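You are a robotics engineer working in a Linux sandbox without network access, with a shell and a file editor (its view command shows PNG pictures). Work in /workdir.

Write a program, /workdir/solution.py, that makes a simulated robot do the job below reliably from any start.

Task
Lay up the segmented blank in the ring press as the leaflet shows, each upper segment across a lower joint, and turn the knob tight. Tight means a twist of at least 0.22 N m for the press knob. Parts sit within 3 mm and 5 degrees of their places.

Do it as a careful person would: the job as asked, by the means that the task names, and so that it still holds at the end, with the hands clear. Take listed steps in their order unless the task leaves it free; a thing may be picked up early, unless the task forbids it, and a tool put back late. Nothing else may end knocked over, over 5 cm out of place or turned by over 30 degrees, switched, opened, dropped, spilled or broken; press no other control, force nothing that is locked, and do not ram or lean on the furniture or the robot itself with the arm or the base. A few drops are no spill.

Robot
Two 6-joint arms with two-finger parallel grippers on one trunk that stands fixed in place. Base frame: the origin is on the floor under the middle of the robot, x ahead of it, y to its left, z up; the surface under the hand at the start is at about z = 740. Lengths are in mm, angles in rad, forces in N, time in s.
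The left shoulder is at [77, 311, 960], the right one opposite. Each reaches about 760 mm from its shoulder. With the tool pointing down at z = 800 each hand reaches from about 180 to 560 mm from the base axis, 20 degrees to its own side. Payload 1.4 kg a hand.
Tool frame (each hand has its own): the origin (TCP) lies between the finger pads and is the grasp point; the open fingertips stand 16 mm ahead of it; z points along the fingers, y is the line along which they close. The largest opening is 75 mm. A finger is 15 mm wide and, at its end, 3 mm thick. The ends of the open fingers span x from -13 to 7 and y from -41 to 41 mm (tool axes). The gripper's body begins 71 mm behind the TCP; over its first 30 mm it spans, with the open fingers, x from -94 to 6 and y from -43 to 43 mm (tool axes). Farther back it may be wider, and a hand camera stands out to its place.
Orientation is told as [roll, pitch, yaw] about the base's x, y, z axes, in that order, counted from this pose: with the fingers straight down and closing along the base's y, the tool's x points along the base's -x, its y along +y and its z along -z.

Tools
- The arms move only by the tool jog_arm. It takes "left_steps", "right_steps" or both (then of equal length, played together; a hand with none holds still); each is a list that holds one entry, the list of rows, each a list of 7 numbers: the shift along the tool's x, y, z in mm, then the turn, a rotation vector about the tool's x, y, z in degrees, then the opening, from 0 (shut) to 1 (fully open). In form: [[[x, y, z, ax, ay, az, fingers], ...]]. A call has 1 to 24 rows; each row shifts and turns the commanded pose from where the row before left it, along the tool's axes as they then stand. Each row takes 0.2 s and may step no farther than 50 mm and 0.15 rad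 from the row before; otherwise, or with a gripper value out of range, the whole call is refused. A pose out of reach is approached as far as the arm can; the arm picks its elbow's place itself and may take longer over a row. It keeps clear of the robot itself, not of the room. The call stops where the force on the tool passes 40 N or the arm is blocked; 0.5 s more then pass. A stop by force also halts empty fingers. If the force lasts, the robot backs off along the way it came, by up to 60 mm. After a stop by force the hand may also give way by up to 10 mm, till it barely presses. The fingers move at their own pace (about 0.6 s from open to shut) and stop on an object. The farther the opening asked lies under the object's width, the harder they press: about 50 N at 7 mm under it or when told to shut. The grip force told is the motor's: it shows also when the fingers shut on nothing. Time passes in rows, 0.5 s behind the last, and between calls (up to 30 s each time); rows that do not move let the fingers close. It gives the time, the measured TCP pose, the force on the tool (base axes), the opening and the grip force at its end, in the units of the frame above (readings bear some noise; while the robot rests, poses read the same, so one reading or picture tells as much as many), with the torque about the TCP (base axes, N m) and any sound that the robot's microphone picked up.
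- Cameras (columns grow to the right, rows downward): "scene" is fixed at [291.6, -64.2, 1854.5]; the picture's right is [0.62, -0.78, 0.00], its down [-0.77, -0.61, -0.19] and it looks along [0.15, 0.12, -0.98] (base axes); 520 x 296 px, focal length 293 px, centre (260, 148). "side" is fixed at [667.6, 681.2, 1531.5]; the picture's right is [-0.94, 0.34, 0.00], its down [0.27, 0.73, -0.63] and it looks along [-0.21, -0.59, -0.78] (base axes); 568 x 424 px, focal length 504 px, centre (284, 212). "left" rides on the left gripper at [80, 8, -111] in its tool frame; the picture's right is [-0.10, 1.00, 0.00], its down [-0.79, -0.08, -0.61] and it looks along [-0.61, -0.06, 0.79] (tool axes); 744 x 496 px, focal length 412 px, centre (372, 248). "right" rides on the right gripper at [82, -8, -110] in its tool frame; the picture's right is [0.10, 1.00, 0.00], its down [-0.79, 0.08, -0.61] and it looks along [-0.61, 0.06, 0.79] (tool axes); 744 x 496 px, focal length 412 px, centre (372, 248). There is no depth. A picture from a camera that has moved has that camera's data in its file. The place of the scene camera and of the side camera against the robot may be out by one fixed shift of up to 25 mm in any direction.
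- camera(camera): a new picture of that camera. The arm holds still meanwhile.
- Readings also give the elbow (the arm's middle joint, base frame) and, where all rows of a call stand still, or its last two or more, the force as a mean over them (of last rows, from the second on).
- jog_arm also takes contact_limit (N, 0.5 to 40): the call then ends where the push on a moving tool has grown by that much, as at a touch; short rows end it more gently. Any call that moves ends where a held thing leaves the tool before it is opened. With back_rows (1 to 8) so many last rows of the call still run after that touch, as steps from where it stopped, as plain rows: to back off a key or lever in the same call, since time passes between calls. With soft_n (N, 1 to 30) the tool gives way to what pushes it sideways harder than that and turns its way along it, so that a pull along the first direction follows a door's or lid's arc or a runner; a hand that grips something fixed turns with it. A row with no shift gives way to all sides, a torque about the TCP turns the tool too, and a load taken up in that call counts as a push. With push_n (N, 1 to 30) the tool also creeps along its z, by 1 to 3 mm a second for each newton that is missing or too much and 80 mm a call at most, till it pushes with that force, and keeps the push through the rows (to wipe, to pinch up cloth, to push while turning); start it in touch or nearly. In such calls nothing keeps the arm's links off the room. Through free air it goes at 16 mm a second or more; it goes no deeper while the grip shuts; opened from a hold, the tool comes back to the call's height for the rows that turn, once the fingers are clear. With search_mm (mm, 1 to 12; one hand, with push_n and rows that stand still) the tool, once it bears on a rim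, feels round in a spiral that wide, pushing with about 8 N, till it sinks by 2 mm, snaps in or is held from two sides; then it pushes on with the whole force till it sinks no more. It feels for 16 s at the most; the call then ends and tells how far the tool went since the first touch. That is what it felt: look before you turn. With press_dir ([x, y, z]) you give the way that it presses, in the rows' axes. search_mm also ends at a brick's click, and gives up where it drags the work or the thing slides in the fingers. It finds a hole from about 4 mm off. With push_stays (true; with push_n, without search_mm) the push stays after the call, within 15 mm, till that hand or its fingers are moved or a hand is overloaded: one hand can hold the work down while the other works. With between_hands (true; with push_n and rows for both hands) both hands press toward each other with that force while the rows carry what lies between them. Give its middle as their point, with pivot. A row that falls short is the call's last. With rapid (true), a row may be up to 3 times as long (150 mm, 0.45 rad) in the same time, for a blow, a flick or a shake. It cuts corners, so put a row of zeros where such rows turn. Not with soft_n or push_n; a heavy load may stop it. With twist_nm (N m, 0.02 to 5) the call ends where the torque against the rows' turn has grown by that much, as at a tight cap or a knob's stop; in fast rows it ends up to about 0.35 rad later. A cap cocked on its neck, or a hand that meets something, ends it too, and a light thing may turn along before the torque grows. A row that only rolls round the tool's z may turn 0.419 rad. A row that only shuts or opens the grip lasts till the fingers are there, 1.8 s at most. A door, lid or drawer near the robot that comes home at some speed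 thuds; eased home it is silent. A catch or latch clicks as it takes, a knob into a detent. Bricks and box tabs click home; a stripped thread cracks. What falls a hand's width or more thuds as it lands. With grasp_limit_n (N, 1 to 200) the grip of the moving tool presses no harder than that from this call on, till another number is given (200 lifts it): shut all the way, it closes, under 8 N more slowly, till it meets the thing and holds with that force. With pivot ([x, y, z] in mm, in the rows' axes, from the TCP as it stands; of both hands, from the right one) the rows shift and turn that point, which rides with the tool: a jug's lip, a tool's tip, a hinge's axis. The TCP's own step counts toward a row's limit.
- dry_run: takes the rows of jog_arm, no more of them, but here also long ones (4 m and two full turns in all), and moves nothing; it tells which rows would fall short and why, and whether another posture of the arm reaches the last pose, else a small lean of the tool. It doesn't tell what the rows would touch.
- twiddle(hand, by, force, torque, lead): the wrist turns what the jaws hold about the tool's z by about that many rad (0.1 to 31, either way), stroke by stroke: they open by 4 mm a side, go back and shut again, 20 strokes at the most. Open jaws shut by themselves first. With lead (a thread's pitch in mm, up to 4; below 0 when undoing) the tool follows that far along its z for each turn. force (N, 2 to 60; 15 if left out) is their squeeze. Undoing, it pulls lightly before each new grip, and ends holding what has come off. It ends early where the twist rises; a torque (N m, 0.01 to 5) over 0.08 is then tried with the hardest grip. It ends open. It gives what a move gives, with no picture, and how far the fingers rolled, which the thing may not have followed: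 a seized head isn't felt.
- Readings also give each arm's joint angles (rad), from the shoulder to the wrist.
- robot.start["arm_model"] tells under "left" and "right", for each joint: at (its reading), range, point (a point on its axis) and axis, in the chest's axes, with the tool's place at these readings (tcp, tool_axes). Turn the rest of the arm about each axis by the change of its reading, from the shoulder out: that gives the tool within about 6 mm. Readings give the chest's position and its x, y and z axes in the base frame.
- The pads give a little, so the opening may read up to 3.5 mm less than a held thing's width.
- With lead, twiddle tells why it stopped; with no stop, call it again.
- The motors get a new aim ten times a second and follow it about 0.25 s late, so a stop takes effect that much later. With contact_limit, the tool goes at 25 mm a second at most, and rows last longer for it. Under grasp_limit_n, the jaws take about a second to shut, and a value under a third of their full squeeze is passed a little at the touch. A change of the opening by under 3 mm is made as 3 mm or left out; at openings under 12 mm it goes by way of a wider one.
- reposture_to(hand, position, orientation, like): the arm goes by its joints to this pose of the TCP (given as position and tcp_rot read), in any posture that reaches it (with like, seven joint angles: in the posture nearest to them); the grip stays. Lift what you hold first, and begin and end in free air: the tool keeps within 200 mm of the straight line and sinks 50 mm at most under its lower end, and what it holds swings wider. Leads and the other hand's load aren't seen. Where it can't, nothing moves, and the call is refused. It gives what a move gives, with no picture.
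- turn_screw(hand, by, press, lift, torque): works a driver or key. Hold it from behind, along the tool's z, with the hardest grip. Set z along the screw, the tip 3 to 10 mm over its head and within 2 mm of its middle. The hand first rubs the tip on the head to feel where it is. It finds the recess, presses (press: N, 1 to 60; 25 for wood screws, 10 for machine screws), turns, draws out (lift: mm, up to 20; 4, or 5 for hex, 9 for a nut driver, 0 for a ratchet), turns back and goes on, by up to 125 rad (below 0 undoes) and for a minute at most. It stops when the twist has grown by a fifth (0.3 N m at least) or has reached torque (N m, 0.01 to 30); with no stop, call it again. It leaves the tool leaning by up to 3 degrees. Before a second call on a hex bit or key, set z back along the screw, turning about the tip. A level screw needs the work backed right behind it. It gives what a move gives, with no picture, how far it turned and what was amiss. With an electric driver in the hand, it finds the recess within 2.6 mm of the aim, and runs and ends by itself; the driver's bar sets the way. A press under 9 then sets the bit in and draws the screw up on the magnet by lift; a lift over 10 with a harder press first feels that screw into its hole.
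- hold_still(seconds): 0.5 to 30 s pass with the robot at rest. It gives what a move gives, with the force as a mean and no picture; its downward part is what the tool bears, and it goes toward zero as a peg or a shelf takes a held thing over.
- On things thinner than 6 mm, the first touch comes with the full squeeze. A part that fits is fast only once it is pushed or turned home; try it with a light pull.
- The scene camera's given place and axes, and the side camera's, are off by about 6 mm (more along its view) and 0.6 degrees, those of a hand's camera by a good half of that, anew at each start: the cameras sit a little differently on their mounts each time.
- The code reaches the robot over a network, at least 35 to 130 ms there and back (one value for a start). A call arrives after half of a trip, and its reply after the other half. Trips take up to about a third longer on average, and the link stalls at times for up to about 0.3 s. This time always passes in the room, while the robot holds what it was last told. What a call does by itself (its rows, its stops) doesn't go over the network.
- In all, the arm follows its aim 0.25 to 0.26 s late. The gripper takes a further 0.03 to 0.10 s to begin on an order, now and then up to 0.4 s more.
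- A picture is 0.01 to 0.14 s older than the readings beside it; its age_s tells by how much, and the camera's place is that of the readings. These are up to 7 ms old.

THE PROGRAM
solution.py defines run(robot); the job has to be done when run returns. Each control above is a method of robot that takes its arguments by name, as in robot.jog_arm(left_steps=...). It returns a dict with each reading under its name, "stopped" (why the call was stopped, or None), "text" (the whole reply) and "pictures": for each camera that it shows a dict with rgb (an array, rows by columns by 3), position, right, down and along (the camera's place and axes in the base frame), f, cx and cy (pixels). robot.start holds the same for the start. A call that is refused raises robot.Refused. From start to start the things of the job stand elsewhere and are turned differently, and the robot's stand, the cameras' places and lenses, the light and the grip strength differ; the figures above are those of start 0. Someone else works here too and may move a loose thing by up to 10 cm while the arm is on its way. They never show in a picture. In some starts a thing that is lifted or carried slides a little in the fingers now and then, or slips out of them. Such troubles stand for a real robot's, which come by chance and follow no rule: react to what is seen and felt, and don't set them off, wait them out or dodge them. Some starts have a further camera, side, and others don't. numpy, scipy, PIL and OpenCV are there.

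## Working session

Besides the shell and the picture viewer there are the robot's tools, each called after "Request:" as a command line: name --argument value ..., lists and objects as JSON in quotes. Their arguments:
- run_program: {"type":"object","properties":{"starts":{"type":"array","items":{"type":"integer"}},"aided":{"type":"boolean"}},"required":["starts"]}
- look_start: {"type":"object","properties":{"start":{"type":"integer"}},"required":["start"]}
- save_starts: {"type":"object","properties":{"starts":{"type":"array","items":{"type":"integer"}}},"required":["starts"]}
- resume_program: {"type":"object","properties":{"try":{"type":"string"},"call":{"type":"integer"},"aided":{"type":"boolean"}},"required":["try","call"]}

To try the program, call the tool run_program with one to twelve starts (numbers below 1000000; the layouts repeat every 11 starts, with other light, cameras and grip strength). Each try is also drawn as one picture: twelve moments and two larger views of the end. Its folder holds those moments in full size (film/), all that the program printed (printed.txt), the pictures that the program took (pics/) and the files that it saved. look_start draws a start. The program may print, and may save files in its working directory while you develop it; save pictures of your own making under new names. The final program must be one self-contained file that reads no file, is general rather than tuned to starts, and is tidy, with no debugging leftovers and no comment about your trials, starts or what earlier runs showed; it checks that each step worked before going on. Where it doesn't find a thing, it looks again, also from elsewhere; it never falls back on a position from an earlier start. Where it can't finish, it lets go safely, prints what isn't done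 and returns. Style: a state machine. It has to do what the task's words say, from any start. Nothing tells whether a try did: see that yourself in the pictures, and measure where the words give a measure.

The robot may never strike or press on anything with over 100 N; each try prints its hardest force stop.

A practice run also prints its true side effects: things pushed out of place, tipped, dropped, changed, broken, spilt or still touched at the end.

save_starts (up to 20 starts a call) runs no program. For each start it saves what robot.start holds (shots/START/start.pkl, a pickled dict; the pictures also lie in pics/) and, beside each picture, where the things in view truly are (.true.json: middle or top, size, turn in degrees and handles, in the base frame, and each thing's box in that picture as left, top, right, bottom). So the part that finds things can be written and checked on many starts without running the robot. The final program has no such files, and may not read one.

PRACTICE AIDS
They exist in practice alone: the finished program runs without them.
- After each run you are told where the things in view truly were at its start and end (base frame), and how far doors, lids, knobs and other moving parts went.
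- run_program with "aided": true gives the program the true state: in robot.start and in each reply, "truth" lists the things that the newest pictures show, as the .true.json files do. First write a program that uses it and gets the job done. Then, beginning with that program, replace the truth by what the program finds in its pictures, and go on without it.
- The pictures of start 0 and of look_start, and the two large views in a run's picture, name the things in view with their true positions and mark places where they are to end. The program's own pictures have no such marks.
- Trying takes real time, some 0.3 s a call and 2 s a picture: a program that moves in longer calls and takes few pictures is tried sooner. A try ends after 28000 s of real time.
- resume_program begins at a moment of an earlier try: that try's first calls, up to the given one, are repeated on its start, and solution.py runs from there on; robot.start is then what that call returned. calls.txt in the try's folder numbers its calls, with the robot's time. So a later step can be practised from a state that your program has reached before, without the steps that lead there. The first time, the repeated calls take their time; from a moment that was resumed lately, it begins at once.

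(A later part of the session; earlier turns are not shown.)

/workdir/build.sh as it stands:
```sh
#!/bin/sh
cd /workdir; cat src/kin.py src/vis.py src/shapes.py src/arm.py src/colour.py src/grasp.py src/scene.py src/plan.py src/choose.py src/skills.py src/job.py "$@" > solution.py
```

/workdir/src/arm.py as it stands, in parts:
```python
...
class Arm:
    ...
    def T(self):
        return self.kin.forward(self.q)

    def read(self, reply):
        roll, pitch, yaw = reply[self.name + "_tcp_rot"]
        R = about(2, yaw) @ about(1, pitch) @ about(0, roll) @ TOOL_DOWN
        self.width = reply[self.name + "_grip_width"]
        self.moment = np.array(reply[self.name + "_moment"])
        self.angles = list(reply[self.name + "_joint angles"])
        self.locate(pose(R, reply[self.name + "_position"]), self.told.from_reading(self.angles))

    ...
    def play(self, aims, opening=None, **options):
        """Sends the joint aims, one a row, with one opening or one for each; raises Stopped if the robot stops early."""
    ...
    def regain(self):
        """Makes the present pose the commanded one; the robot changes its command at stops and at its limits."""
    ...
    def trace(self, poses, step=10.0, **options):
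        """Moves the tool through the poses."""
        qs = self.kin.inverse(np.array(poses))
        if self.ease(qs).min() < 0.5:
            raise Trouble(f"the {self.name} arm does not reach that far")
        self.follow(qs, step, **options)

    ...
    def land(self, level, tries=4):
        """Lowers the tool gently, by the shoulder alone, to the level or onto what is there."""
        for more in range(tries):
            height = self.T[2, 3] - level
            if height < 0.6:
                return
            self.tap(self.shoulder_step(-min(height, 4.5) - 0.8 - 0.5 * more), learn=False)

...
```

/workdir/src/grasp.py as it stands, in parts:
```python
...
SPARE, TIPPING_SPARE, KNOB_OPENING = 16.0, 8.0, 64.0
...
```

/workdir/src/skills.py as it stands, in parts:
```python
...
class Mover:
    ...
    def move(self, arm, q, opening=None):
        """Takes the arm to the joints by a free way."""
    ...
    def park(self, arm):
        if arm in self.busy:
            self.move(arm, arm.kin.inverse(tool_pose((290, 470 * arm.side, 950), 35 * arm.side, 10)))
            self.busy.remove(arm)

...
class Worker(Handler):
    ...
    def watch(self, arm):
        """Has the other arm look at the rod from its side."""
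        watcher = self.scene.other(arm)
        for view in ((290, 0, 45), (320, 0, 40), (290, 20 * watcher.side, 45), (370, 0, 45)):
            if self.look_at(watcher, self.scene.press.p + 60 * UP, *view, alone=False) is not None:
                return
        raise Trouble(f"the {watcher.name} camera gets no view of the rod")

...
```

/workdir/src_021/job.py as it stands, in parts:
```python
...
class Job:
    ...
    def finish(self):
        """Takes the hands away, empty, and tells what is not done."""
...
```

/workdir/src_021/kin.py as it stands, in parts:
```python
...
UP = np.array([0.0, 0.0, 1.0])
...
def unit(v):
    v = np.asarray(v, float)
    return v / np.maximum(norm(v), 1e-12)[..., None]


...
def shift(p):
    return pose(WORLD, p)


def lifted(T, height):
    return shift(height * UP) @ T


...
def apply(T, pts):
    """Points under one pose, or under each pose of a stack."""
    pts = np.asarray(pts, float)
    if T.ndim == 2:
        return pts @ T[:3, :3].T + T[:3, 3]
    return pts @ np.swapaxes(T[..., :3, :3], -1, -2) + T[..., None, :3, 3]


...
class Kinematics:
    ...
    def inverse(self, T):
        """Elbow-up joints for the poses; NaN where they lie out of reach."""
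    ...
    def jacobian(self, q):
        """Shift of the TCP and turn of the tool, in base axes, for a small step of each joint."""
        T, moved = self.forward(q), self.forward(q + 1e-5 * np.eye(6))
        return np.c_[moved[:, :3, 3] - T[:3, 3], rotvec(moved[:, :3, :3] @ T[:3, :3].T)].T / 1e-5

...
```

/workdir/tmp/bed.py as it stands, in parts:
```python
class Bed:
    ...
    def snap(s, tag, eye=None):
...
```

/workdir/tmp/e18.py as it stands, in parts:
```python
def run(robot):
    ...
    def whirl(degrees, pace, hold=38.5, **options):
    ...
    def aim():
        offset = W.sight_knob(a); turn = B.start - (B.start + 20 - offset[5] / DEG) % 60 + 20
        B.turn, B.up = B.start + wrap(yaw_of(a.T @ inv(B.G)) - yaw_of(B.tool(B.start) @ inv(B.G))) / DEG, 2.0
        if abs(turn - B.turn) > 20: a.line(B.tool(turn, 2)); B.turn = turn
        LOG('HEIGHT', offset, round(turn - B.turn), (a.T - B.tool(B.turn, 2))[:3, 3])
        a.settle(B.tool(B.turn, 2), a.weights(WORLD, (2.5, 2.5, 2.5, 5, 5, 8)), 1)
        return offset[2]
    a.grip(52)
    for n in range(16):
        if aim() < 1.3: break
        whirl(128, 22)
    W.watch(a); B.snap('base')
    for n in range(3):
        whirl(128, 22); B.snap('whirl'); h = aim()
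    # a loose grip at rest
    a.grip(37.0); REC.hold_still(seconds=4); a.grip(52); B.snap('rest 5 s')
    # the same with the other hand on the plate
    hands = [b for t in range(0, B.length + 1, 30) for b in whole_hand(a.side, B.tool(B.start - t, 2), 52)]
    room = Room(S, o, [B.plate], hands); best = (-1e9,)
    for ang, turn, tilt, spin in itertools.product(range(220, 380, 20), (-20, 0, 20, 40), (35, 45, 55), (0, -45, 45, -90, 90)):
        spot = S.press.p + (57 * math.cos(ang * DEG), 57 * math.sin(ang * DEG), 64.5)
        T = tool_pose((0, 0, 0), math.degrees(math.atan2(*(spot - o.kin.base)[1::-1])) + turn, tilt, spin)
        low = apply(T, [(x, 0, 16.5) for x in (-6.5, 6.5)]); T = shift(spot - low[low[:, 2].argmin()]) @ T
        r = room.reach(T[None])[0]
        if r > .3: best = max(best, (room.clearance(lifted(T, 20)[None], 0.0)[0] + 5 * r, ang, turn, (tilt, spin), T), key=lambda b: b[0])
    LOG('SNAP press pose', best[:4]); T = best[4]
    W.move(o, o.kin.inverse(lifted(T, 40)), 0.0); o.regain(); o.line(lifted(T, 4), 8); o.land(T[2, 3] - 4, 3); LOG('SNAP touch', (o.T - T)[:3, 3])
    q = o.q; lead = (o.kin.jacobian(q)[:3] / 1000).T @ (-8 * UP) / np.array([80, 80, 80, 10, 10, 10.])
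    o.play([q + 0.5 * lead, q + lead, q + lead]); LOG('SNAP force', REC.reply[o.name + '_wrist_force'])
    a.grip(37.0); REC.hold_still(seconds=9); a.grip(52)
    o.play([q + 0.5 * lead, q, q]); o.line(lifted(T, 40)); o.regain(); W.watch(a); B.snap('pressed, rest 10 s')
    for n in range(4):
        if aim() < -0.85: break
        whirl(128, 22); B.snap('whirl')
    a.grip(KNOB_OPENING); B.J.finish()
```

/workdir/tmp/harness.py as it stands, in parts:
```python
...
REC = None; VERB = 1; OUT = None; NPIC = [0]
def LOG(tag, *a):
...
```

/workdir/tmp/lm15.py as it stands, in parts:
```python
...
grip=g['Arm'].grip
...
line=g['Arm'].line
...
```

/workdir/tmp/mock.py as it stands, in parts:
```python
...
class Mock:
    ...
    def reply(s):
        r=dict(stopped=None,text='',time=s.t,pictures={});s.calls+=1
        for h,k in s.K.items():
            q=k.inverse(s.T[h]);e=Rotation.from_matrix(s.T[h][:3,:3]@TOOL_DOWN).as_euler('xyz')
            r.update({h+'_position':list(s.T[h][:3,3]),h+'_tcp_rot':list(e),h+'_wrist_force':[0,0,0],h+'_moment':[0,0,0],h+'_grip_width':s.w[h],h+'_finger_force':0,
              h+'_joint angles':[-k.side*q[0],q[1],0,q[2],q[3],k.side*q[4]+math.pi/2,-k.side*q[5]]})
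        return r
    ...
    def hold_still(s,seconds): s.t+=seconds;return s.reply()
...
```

```bash
cd /workdir && python3 - <<'EOF'
s=open('tmp/e18.py').read()
s=s.replace("    W.move(o, o.kin.inverse(lifted(T, 40)), 0.0); o.regain(); o.line(lifted(T, 4), 8);","    W.park(o); back = shift(-70 * unit(T[:3, 2] * (1, 1, 0))) @ lifted(T, 20); W.move(o, o.kin.inverse(back), 0.0); o.regain(); o.line(lifted(T, 14), 14); o.line(lifted(T, 4), 8);")
s=s.replace("o.line(lifted(T, 40)); o.regain(); W.watch(a)","o.trace([lifted(T, 14), back]); o.regain(); W.park(o); W.watch(a)")
s=s.replace("low = apply(T, [(x, 0, 16.5) for x in (-6.5, 6.5)])","low = apply(T, [(x, y, 16.5) for x in (-6.5, 6.5) for y in (-3, 3)])")
s=s.replace("""    for n in range(3):
        whirl(128, 22); B.snap('whirl'); h = aim()""","""    for n in range(3):
        whirl(128, 22); h = aim()
    B.snap('whirled')""")
s=s.replace("a.grip(37.0); REC.hold_still(seconds=4); a.grip(52); B.snap('rest 5 s')","a.grip(37.0); REC.hold_still(seconds=7); a.grip(52); B.snap('rest 8 s')")
s=s.replace("REC.hold_still(seconds=9)","REC.hold_still(seconds=15)").replace("B.snap('pressed, rest 10 s')","B.snap('pressed, rest 16 s')\n    a.grip(37.0); REC.hold_still(seconds=7); a.grip(52); B.snap('rest 8 s')")
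open('tmp/e18.py','w').write(s)
EOF
./build.sh tmp/harness.py tmp/bed.py tmp/e18.py && timeout 500 python3 tmp/lm15.py 15 2>&1 | tail -3 | cut -c1-200; grep -E "press pose|touch" /tmp/mock/x/log.txt | cut -c1-160
```

```text
Not done: the work took too many steps. Not laid: nothing. The knob is not known to be tight.
54 18 145.0
[723 78s] SNAP press pose (np.float64(25.878636425575337), 240, 40, (55, 90))
[730 93s] SNAP touch [-2.5 -0.9 -5.3]
```

Request:
resume_program --try "021_start28" --call 678

```text
start 28: the program crashed; ended at 1338 s after 109 calls; force stops 0; side effects: blank plate is still touched; blank knob is still touched; picture: runs/028_start28/film.png
truly, at the start (base frame, mm): ring press middle [570.0, 50.0, 796.0], turned -90.0 degrees; walnut segment middle [432.0, -53.0, 760.0], turned 119.0 degrees; walnut segment middle [455.0, 205.0, 760.0], turned -90.0 degrees; walnut segment middle [369.0, 340.0, 751.0], turned 147.0 degrees; walnut segment middle [403.0, 448.0, 757.0], turned 128.0 degrees; walnut segment middle [428.0, 130.0, 760.0], turned -31.0 degrees; walnut segment middle [357.0, 35.0, 751.0], turned -109.0 degrees; walnut segment middle [434.0, -214.0, 760.0], turned 118.0 degrees; walnut segment middle [493.0, -369.0, 755.0], turned 21.0 degrees; maple segment middle [714.0, 235.0, 760.0], turned -118.0 degrees; maple segment middle [620.0, 257.0, 760.0], turned 149.0 degrees; maple segment middle [544.0, 280.0, 760.0], turned -27.0 degrees; maple segment middle [579.0, 347.0, 760.0], turned -97.0 degrees; padauk segment middle [671.0, -130.0, 760.0], turned 88.0 degrees; padauk segment middle [706.0, 47.0, 760.0], turned 164.0 degrees; padauk segment middle [527.0, -153.0, 760.0], turned -101.0 degrees
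truly, at the end (base frame, mm): ring press middle [483.0, 65.0, 796.0], turned -106.0 degrees; walnut segment middle [438.0, 39.0, 772.0], turned 118.0 degrees; walnut segment middle [528.0, 90.0, 772.0], turned -61.0 degrees; walnut segment middle [458.0, 110.0, 772.0], turned 29.0 degrees; walnut segment middle [498.0, 115.0, 772.0], turned -16.0 degrees; walnut segment middle [508.0, 20.0, 772.0], turned -151.0 degrees; walnut segment middle [469.0, 15.0, 772.0], turned 164.0 degrees; maple segment middle [478.0, 116.0, 794.0], turned 6.0 degrees; maple segment middle [489.0, 13.0, 794.0], turned -174.0 degrees; padauk segment middle [518.0, 106.0, 794.0], turned -40.0 degrees; padauk segment middle [443.0, 97.0, 794.0], turned 51.0 degrees; padauk segment middle [451.0, 23.0, 794.0], turned 141.0 degrees; press plate middle [483.0, 64.0, 820.0], turned 101.0 degrees; press knob middle [483.0, 65.0, 848.0], turned -70.0 degrees; segmented blank job board middle [570.0, 50.0, 744.0], turned -90.0 degrees; segmented blank leaflet middle [850.0, 50.0, 873.0], turned -90.0 degrees
Traceback (most recent call last):
  File "solution.py", line 2657, in run
    a.grip(37.0); REC.hold_still(seconds=15); a.grip(52)
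    ~~~~~~^^^^^^
  File "solution.py", line 672, in grip
    self.play([self.q] * 3, opening)
    ~~~~~~~~~^^^^^^^^^^^^^^^^^^^^^^^
  File "solution.py", line 659, in play
    raise Stopped(f"the {self.name} arm stopped: {reply['stopped']}")
<run_path>.Stopped: the left arm stopped: stopped in row 3 (left hand): the held thing left the tool; the commanded pose is now the measured one
```

```bash
cd /workdir; grep -E "SNAP|SPIN|HEIGHT|STOP" runs/028_start28/log.txt | cut -c1-200 | tail -32
```

```text
[719 1168s] HEIGHT [ 0.2  0.4  3.8 -0.1 -0.2 50.9] 0 [-0.3 -1.5 -1.4]
[720 1170s] SPIN 22 38.50 5 2.10 89 [ 1.1 -0.7  0.6] 51.90
[724 1183s] HEIGHT [ 0.1  0.4  3.6  0.  -0.2 -9.1] 0 [ 0.2 -1.2 -0.2]
[725 1185s] SPIN 22 38.50 5 2.20 89 [ 1.5 -0.   0.2] 51.90
[727 1190s] HEIGHT [  0.2   0.4   3.4   0.2  -0.2 -74.6] 15 [-0.7  1.1 -0.2]
[728 1193s] SPIN 22 38.50 7 2.90 128 [-0.4 -0.3  0.3] 51.70
[732 1205s] HEIGHT [  0.2   0.5   3.   -0.4  -0.  171.9] 0 [ 0.4 -0.8 -0.6]
[733 1207s] SPIN 22 38.50 5 2.00 89 [ 2.4 -0.5 -1. ] 51.90
[737 1219s] HEIGHT [  0.2   0.4   2.9  -0.3  -0.2 116.9] 0 [ 0.1 -0.5 -1.4]
[738 1222s] SPIN 22 38.50 6 2.40 95 [-0.3  0.1  0.3] 52.20
[740 1227s] HEIGHT [ 0.1  0.3  2.7 -0.1 -0.2 45.1] 15 [-0.3  1.3 -0.9]
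[741 1230s] SPIN 22 38.50 7 2.70 128 [ 1.4 -0.4 -0.9] 52.10
[745 1242s] HEIGHT [  0.1   0.4   2.2   0.1  -0.2 -61.9] 0 [-0.7  0.9 -1.5]
[746 1244s] SPIN 22 38.50 6 2.40 96 [-0.9  1.5 -1.5] 51.90
[748 1250s] HEIGHT [   0.3    0.5    1.9    0.3   -0.1 -135. ] 15 [-0.4  0.1 -1.1]
[749 1252s] SPIN 22 38.50 7 2.60 127 [ 0.6 -0.3 -0.7] 51.90
[753 1264s] HEIGHT [  0.3   0.6   1.5  -0.3  -0.2 116.1] 0 [ 0.4  0.5 -0.8]
[754 1267s] SPIN 22 38.50 6 2.30 94 [-0.3  2.1 -1.5] 51.70
[756 1272s] HEIGHT [ 0.2  0.6  1.3 -0.1 -0.2 40.5] 10 [ 0.4  0.7 -1.3]
[760 1277s] SNAP base 0.86 [499.1  59.2] -8.35 11:-0.7,0.5 12:-0.6,0.2 15:-0.4,0.5
[761 1280s] STOP the left arm stopped: stopped in row 5 (left hand): the held thing left the tool; the commanded pose is now the measured one
[762 1281s] SPIN 22 38.50 7 3.60 76 [-5.2  0.8 -1.4] 52.10
[764 1284s] HEIGHT [  0.4   0.7   0.8   0.    0.  -29. ] -2 [ 5.4  1.2 -0.4]
[766 1289s] SPIN 22 38.50 7 2.60 125 [-0.4  2.3 -2.1] 51.70
[768 1294s] HEIGHT [   0.1    0.7    0.6   -0.    -0.  -134.3] 14 [ 1.3  1.8 -0.9]
[769 1297s] SPIN 22 38.50 7 2.90 125 [-3.6  0.6 -0.1] 52.10
[773 1309s] HEIGHT [ -0.    0.8   0.3   0.    0.  116.8] 0 [-0.1  1.4 -0.6]
[774 1309s] SNAP whirled 0.87 [487.   64.8] -16.41 11:-1.6,0.4 12:-0.8,0.4 15:-1.0,0.6
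[778 1319s] SNAP rest 8 s 0.87 [486.9  64.8] -16.41 11:-2.8,1.0 12:-0.7,0.3 15:-1.7,1.4
[778 1319s] SNAP press pose (np.float64(25.66182586895092), 280, 40, (45, 90))
[785 1335s] SNAP touch [-1.  -2.7 -3.5]
[786 1336s] SNAP force [3.0, 0.9, 7.3]
```

```bash
cd /workdir && python3 - <<'EOF'
s=open('tmp/e18.py').read()
i=s.index("    # a loose grip at rest"); j=s.index("    # the same with")
s=s[:i]+"""    def touch(t):
        a.play([a.q] * 3, 0.0, grasp_limit_n=8); REC.hold_still(seconds=t); LOG('SNAP width', REC.reply[a.name + '_grip_width']); a.play([a.q] * 3, 52, grasp_limit_n=200)
"""+s[j:]
i=s.index("    W.park(o); back")
s=s[:i]+"""    back = shift(-70 * unit(T[:3, 2] * (1, 1, 0))) @ lifted(T, 20)
    def pressed(work):
        W.park(o); W.move(o, o.kin.inverse(back), 0.0); o.regain(); o.line(lifted(T, 14), 14); o.line(lifted(T, 4), 8); o.land(T[2, 3] - 4, 3); LOG('SNAP touch', (o.T - T)[:3, 3])
        q = o.q; lead = (o.kin.jacobian(q)[:3] / 1000).T @ (-10 * UP) / np.array([80, 80, 80, 10, 10, 10.])
        o.play([q + 0.5 * lead, q + lead, q + lead]); LOG('SNAP force', REC.reply[o.name + '_wrist_force'])
        work()
        o.play([q + 0.5 * lead, q, q]); o.trace([lifted(T, 14), back]); o.regain(); W.park(o); W.watch(a)
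    pressed(lambda: touch(16)); B.snap('pressed, grip 16 s')
    touch(7); B.snap('grip 7 s')
    pressed(lambda: REC.hold_still(seconds=16)); B.snap('pressed alone 16 s')
    a.grip(KNOB_OPENING); B.J.finish()
"""
open('tmp/e18.py','w').write(s)
EOF
./build.sh tmp/harness.py tmp/bed.py tmp/e18.py && timeout 500 python3 tmp/lm15.py 15 2>&1 | tail -3 | cut -c1-200; grep -E "SNAP" /tmp/mock/x/log.txt | cut -c1-100
```

```text
Not done: the work took too many steps. Not laid: nothing. The knob is not known to be tight.
65 18 180.4
[709 47s] SNAP base 0.90 [505.2  55.5] 0.31 9:0.1,0.4 10:0.2,0.8 11:0.3,1.3 12:-0.8,-0.2 13:-1.8,0.3
[719 69s] SNAP whirled 0.90 [505.2  55.5] 0.31 9:0.1,0.4 10:0.2,0.8 11:0.3,1.3 12:-0.8,-0.2 13:-1.8,
[719 69s] SNAP press pose (np.float64(25.878636425575223), 240, 40, (55, 90))
[726 84s] SNAP touch [-2.5 -0.9 -5.3]
[727 85s] SNAP force [0, 0, 0]
[729 102s] SNAP width 0.00
[737 116s] SNAP pressed, grip 16 s 0.90 [505.2  55.5] 0.31 9:0.1,0.4 10:0.2,0.8 11:0.3,1.3 12:-0.8,-
[739 124s] SNAP width 0.00
[741 125s] SNAP grip 7 s 0.90 [505.2  55.5] 0.31 9:0.1,0.4 10:0.2,0.8 11:0.3,1.3 12:-0.8,-0.2 13:-1.
[748 139s] SNAP touch [-2.5 -0.9 -5.3]
[749 141s] SNAP force [0, 0, 0]
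[757 169s] SNAP pressed alone 16 s 0.90 [505.2  55.5] 0.31 9:0.1,0.4 10:0.2,0.8 11:0.3,1.3 12:-0.8,-
```

Request:
resume_program --try "021_start28" --call 678

```text
start 28: the program ran to its end; ended at 1400 s after 133 calls; force stops 0; side effects: none; picture: runs/029_start28/film.png
truly, at the start (base frame, mm): ring press middle [570.0, 50.0, 796.0], turned -90.0 degrees; walnut segment middle [432.0, -53.0, 760.0], turned 119.0 degrees; walnut segment middle [455.0, 205.0, 760.0], turned -90.0 degrees; walnut segment middle [369.0, 340.0, 751.0], turned 147.0 degrees; walnut segment middle [403.0, 448.0, 757.0], turned 128.0 degrees; walnut segment middle [428.0, 130.0, 760.0], turned -31.0 degrees; walnut segment middle [357.0, 35.0, 751.0], turned -109.0 degrees; walnut segment middle [434.0, -214.0, 760.0], turned 118.0 degrees; walnut segment middle [493.0, -369.0, 755.0], turned 21.0 degrees; maple segment middle [714.0, 235.0, 760.0], turned -118.0 degrees; maple segment middle [620.0, 257.0, 760.0], turned 149.0 degrees; maple segment middle [544.0, 280.0, 760.0], turned -27.0 degrees; maple segment middle [579.0, 347.0, 760.0], turned -97.0 degrees; padauk segment middle [671.0, -130.0, 760.0], turned 88.0 degrees; padauk segment middle [706.0, 47.0, 760.0], turned 164.0 degrees; padauk segment middle [527.0, -153.0, 760.0], turned -101.0 degrees
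truly, at the end (base frame, mm): ring press middle [489.0, 50.0, 796.0], turned -99.0 degrees; walnut segment middle [531.0, 80.0, 772.0], turned -54.0 degrees; walnut segment middle [459.0, 91.0, 772.0], turned 36.0 degrees; walnut segment middle [497.0, 101.0, 772.0], turned -9.0 degrees; maple segment middle [477.0, 99.0, 794.0], turned 13.0 degrees; maple segment middle [500.0, -1.0, 794.0], turned -167.0 degrees; padauk segment middle [518.0, 94.0, 794.0], turned -33.0 degrees; padauk segment middle [445.0, 76.0, 794.0], turned 59.0 degrees; padauk segment middle [460.0, 5.0, 794.0], turned 149.0 degrees; press plate middle [489.0, 50.0, 820.0], turned 108.0 degrees; press knob middle [489.0, 50.0, 848.0], turned -90.0 degrees; buffing cloth middle [378.0, -509.0, 759.0], its own corners [[266.0, -533.0, 741.0], [373.0, -530.0, 741.0], [501.0, -431.0, 741.0], [359.0, -564.0, 762.0]], 20% lying open; birch glue caul middle [680.0, -500.0, 749.0], turned -90.0 degrees
Not done: the work took too many steps. Not laid: nothing. The knob is not known to be tight.
```

```bash
cd /workdir; grep -E "SNAP|HEIGHT|STOP" runs/029_start28/log.txt | cut -c1-200 | tail -16
```

```text
[749 1244s] HEIGHT [ 0.3  1.1  1.2 -0.1 -0.2 35.2] 3 [18.8  3.   3.7]
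[754 1252s] SNAP base 0.87 [487.1  55.3] -12.73 11:-1.0,1.5 12:-0.1,0.3 15:0.2,1.9
[757 1260s] HEIGHT [  0.3   0.8   0.9   0.    0.  -47. ] -19 [-2.   0.  -2.7]
[761 1269s] HEIGHT [   0.5    0.8    0.4   -0.    -0.  -158.5] -10 [-5.4  4.9 -1.1]
[766 1279s] HEIGHT [  0.3   0.7   0.1   0.    0.  103.9] 12 [ 1.2  2.3 -0.7]
[767 1279s] SNAP whirled 0.86 [493.5  49.6] -9.21 11:-1.1,1.5 12:0.3,0.4 14:0.2,1.6 15:0.2,1.7
[767 1279s] SNAP press pose (np.float64(24.185047002383058), 300, 40, (45, 90))
[775 1296s] SNAP touch [ 0.3 -2.2 -3.4]
[776 1298s] SNAP force [-0.9, 0.9, 9.2]
[778 1315s] SNAP width 39.10
[786 1330s] SNAP pressed, grip 16 s 0.87 [493.3  50.2] -9.28 11:-1.0,1.6 12:0.5,0.2 15:0.5,1.8
[788 1339s] SNAP width 38.40
[790 1340s] SNAP grip 7 s 0.88 [493.5  50.2] -9.40 11:-1.2,1.8 12:0.3,0.1 15:0.4,1.8
[798 1357s] SNAP touch [-1.4 -2.7 -3.3]
[799 1358s] SNAP force [-1.4, -1.0, 9.2]
[807 1388s] SNAP pressed alone 16 s 0.86 [493.9  50.2] -9.40 11:-1.1,1.8 12:0.5,0.1 15:0.5,1.7
```

```bash
cd /workdir && grep -E "SPIN|HEIGHT|STOP|KNOB" runs/029_start28/log.txt | cut -c1-130 | head -40; for r in 024 025 026 027 028 029; do echo $r; grep -E "KNOB" runs/${r}_start28/log.txt | cut -c1-100; done; cat runs/029_start28/*.txt | grep -i -E "knob|went" | head -5 | cut -c1-300; ls runs/029_start28 | grep -v -E "^v[0-9]|state"
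```

```text
[697 1111s] KNOB [ 0.2  0.1 -1.8 -0.2 -0.3  1.4]
[698 1116s] KNOB [  1.   -0.3  -3.8  -0.2  -0.1 -58.1]
[699 1118s] KNOB rise [-0.5 -0.1  1.4]
[705 1129s] SPIN plan left 30 120 33.00
[707 1130s] HEIGHT [  1.1   1.3   4.8   0.1  -0.2 -28.6] 1 [ 0.7  0.6 -2. ]
[708 1133s] SPIN 22 38.50 7 2.80 128 [ 0.6 -0.3  1.1] 52.10
[710 1139s] HEIGHT [   1.1    1.3    4.4    0.3   -0.1 -130.8] 19 [-0.9  0.9  0.1]
[711 1141s] SPIN 22 38.50 7 2.60 128 [ 1.3 -1.5  0.6] 52.10
[714 1152s] HEIGHT [  0.7   1.1   4.1  -0.3  -0.1 121.1] 0 [-0.3 -0.8 -1.5]
[715 1154s] SPIN 22 38.50 6 2.40 99 [0.6 0.3 2. ] 51.70
[717 1160s] HEIGHT [ 0.6  1.1  3.8 -0.1 -0.2 41.9] 12 [-0.5  1.4 -0.2]
[718 1163s] SPIN 22 38.50 7 2.80 127 [ 0.2 -0.2  1.5] 51.70
[722 1174s] HEIGHT [  0.3   1.    3.6   0.1  -0.2 -62.5] 0 [-0.9  0.5 -0.7]
[723 1177s] SPIN 22 38.50 6 2.40 95 [0.8 0.4 1.8] 52.10
[725 1182s] HEIGHT [   0.3    1.1    3.2    0.3   -0.1 -138.4] 12 [-0.6  1.   0.1]
[726 1185s] SPIN 22 38.50 7 2.80 128 [1.3 0.4 0.9] 52.20
[730 1198s] HEIGHT [  0.3   1.1   2.9  -0.2  -0.2 110.4] 0 [-0.8  0.2 -0.9]
[731 1200s] SPIN 22 38.50 5 2.20 88 [ 0.8 -0.1  1. ] 51.90
[733 1205s] HEIGHT [ 0.2  1.   2.7 -0.1 -0.2 46.1] 16 [-1.2  0.7 -0.5]
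[734 1208s] SPIN 22 38.50 7 2.90 128 [-2.   1.3 -1.8] 51.90
[736 1214s] HEIGHT [  0.2   0.8   2.3   0.2  -0.2 -72.3] 18 [ 4.3  7.2 -1.9]
[738 1218s] SPIN 22 38.50 7 2.60 128 [-0.2  1.1 -0.8] 52.10
[742 1230s] HEIGHT [  0.3   0.9   1.8  -0.4  -0.  175.6] 0 [-0.  -0.5  0.1]
[743 1232s] SPIN 22 38.50 6 2.30 93 [-0.6  1.8  0.2] 51.70
[745 1237s] HEIGHT [  0.3   1.    1.5  -0.2  -0.2 100.9] 11 [ 0.2  0.4 -0.7]
[746 1240s] STOP the left arm stopped: stopped in row 4 (left hand): the held thing left the tool; the commanded pose is now the m
[747 1241s] SPIN 22 38.50 7 3.50 66 [-9.3  2.7 -1.2] 52.20
[749 1244s] HEIGHT [ 0.3  1.1  1.2 -0.1 -0.2 35.2] 3 [18.8  3.   3.7]
[755 1255s] SPIN 22 38.50 7 2.70 125 [ 1.1  1.6 -2.3] 51.70
[757 1260s] HEIGHT [  0.3   0.8   0.9   0.    0.  -47. ] -19 [-2.   0.  -2.7]
[759 1264s] SPIN 22 38.50 7 2.60 126 [1.1 2.  0.3] 51.50
[761 1269s] HEIGHT [   0.5    0.8    0.4   -0.    -0.  -158.5] -10 [-5.4  4.9 -1.1]
[763 1273s] SPIN 22 38.50 7 2.50 126 [-0.6 -1.9  3.3] 52.20
[766 1279s] HEIGHT [  0.3   0.7   0.1   0.    0.  103.9] 12 [ 1.2  2.3 -0.7]
024
[696 1110s] KNOB [ 1.7  0.4 -1.5 -0.2 -0.8  1.6]
[697 1115s] KNOB [  2.6   0.4  -3.9  -0.6  -0.7 -57.6]
[698 1117s] KNOB rise [-0.7 -0.3  1.3]
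025
[696 1110s] KNOB [ 0.5  0.4 -1.5 -0.  -0.3  1.5]
[697 1114s] KNOB [  3.1   1.7  -4.    0.2  -0.7 -57.5]
[698 1117s] KNOB rise [-0.2  0.7  1.7]
026
[723 1179s] KNOB [-0.3  0.  -0.9  0.4  0.1  0.6]
[724 1183s] KNOB [  2.   -0.9  -3.1  -0.8  -0.4 -58.4]
[725 1186s] KNOB rise [-0.4  0.6  0.7]
027
[696 1110s] KNOB [ 1.1  0.1 -1.9 -0.  -0.5  1.4]
[697 1115s] KNOB [  1.7   0.4  -4.   -0.2  -0.6 -58. ]
[698 1117s] KNOB rise [-0.3  0.3  1.4]
028
[696 1110s] KNOB [ 1.5 -0.1 -1.6  0.2 -0.7  0.8]
[697 1115s] KNOB [  1.7  -0.1  -3.8  -0.3  -0.7 -58.4]
[698 1117s] KNOB rise [-0.3  0.4  1.4]
029
[697 1111s] KNOB [ 0.2  0.1 -1.8 -0.2 -0.3  1.4]
[698 1116s] KNOB [  1.   -0.3  -3.8  -0.2  -0.1 -58.1]
[699 1118s] KNOB rise [-0.5 -0.1  1.4]
[688 1100s] state start_knob
[697 1111s] KNOB [ 0.2  0.1 -1.8 -0.2 -0.3  1.4]
[698 1116s] KNOB [  1.   -0.3  -3.8  -0.2  -0.1 -58.1]
[699 1118s] KNOB rise [-0.5 -0.1  1.4]
[704 1127s] knob q0.72 s1.00 d[-0.1  1.2 -0.2  0.3 -0.3 -0.4]
calls.txt
film
film.png
log.txt
pics
printed.txt
solution.py
taps.txt
```

```bash
cd /workdir
grep -v -E "press q|plate q|knob q|held q|hold " runs/023_start28/log.txt | cut -c1-140 | sed -n 8,200p | awk 'NR>14' | head -70
```

```text
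[755 1230s] W 200 35.50 59.10
[761 1235s] W 200 35.70 58.20
[768 1246s] STROKE 6 36 [  0.8   0.2   4.7   0.1  -0.2 -28.6] 1 36.50 121 [-0.7 -1.7 -1.7] [-0. -0. -2.] [506.3  57.2] [9. 2. 9.]
[777 1260s] STROKE 6 36 [   0.9    0.4    4.2    0.3   -0.1 -150.8] -1 48.30 119 [-0.8  0.1 -5.4] [ 0.4  0.7 -2. ] [505.7  55.6] [8. 7. 4.]
[786 1274s] STROKE 6 36 [ 0.7  0.3  3.8 -0.2 -0.2 91.1] 1 48.30 121 [-1.6  1.2 -4.4] [ 1.   0.7 -2. ] [505.9  56.1] [8. 5. 2.]
[796 1289s] STROKE 6 36 [  0.8   0.3   3.4   0.1  -0.2 -30.2] 0 48.50 120 [ 0.7  2.3 -6.6] [ 2.1 -0.  -2. ] [505.6  55.9] [12.  9. -1.]
[806 1305s] STROKE 200 36 [   0.8    0.3    3.     0.3   -0.1 -149. ] 1 35.50 121 [ 2.   1.5 -0.4] [ 1.9 -1.4 -2. ] [505.9  56.2] [-17. -32.
[816 1320s] STROKE 200 36 [ 0.6  0.6  2.5 -0.2 -0.2 89.4] -1 35.30 119 [ 0.  -1.2 -0.5] [ 0.9 -2.3 -2. ] [508.8  60.3] [-22. -20.  -1.]
[826 1336s] STROKE 200 36 [  0.5   0.8   2.2   0.1  -0.2 -29.9] 0 35.50 120 [-1.1 -2.8 -1. ] [ 0.2 -3.  -2. ] [510.9  62.9] [-28. -34.   2.]
[836 1353s] STROKE 200 36 [   0.5    0.9    1.8    0.3   -0.1 -149.4] 1 35.30 120 [-1.3 -3.1 -1.5] [-0.4 -3.6 -2. ] [511.4  62.9] [-29.  -8.
[846 1375s] STROKE 6 18 [ 0.5  0.9  1.4 -0.2 -0.2 90.8] 1 46.40 120 [-2.2 -2.  -5.7] [-1.1 -4.  -2. ] [512.2  63.3] [13.  0. 10.]
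[856 1396s] STROKE 6 18 [  0.6   1.    0.8   0.1  -0.2 -29.5] 0 48.60 119 [-2.8 -1.2 -6.4] [-1.5 -5.2 -2. ] [512.4  63.3] [ 7. 12.  9.]
[867 1418s] STROKE 6 18 [   0.4    1.     0.5    0.3   -0.1 -148.1] 2 48.30 121 [-1.6 -2.3 -6. ] [-1.6 -6.9 -2. ] [512.6  63.5] [2. 4. 8.]
[876 1437s] STROKE 6 18 [ 0.5  0.9  0.  -0.2 -0.2 90.8] 1 48.30 119 [-1.8 -2.1 -6.6] [-2.4 -7.9 -2. ] [512.3  63.3] [18. 16. 10.]
[884 1452s] STROKE 12 36 [  0.5   0.9  -0.4   0.1  -0.2 -29.1] 1 49.20 120 [-1.3 -0.3 -6. ] [-3. -9. -2.] [511.7  62.6] [15. 11.  7.]
[891 1467s] STROKE 12 36 [   0.2    0.8   -0.7    0.3   -0.1 -147.4] 3 49.20 121 [-2.7 -0.1 -5.5] [-3.8 -9.  -2. ] [511.9  62.3] [13. 12. -5
[899 1484s] STROKE 12 36 [ 0.5  0.9 -1.2 -0.2 -0.2 90.4] 0 46.40 119 [-1.4 -2.4 -6.6] [-3.6 -9.  -2. ] [511.7  62.6] [ 7. 15.  9.]
[905 1493s] TWIST the left arm stopped: stopped in row 5 (left hand): the torque grew by the amount asked; the commanded pose is now the mea
[905 1493s] STROKE 12 36 [  0.1   0.8  -1.3   0.1  -0.2 -26.9] 3 49.20 17 [-2.3 -0.4 -6.3] [-4.3 -9.  -2. ] [511.5  62.3] [  9.  -6. -10.]
[920 1506s] PROBE 0 [  0.2   0.9  -1.4   0.1  -0.2 -41.3] 0.3:8/0 1.5:7/0 3.4:9/0 4.5:8/0 6.3:6/0 7.6:11/0 9.0:7/0 10.6:5/0 12.2:9/0
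[936 1523s] PROBE 12 [  0.2   0.8  -1.4   0.1  -0.2 -41.3] 0.4:10/1 1.3:16/1 2.4:19/0 3.5:32/0 4.7:37/1 5.9:42/0 7.2:45/1 8.6:49/1 9.9:45/0
[951 1540s] PROBE 200 [  0.2   0.8  -1.4   0.1  -0.2 -45.7] 0.0:15/1 0.2:37/1 1.8:51/1 3.5:50/1 4.6:52/1 6.1:52/1 7.5:53/1 8.9:55/1 10.1:56/
[955 1546s] PROBE end [  0.1   0.8  -1.4   0.1  -0.2 -56.4]
```

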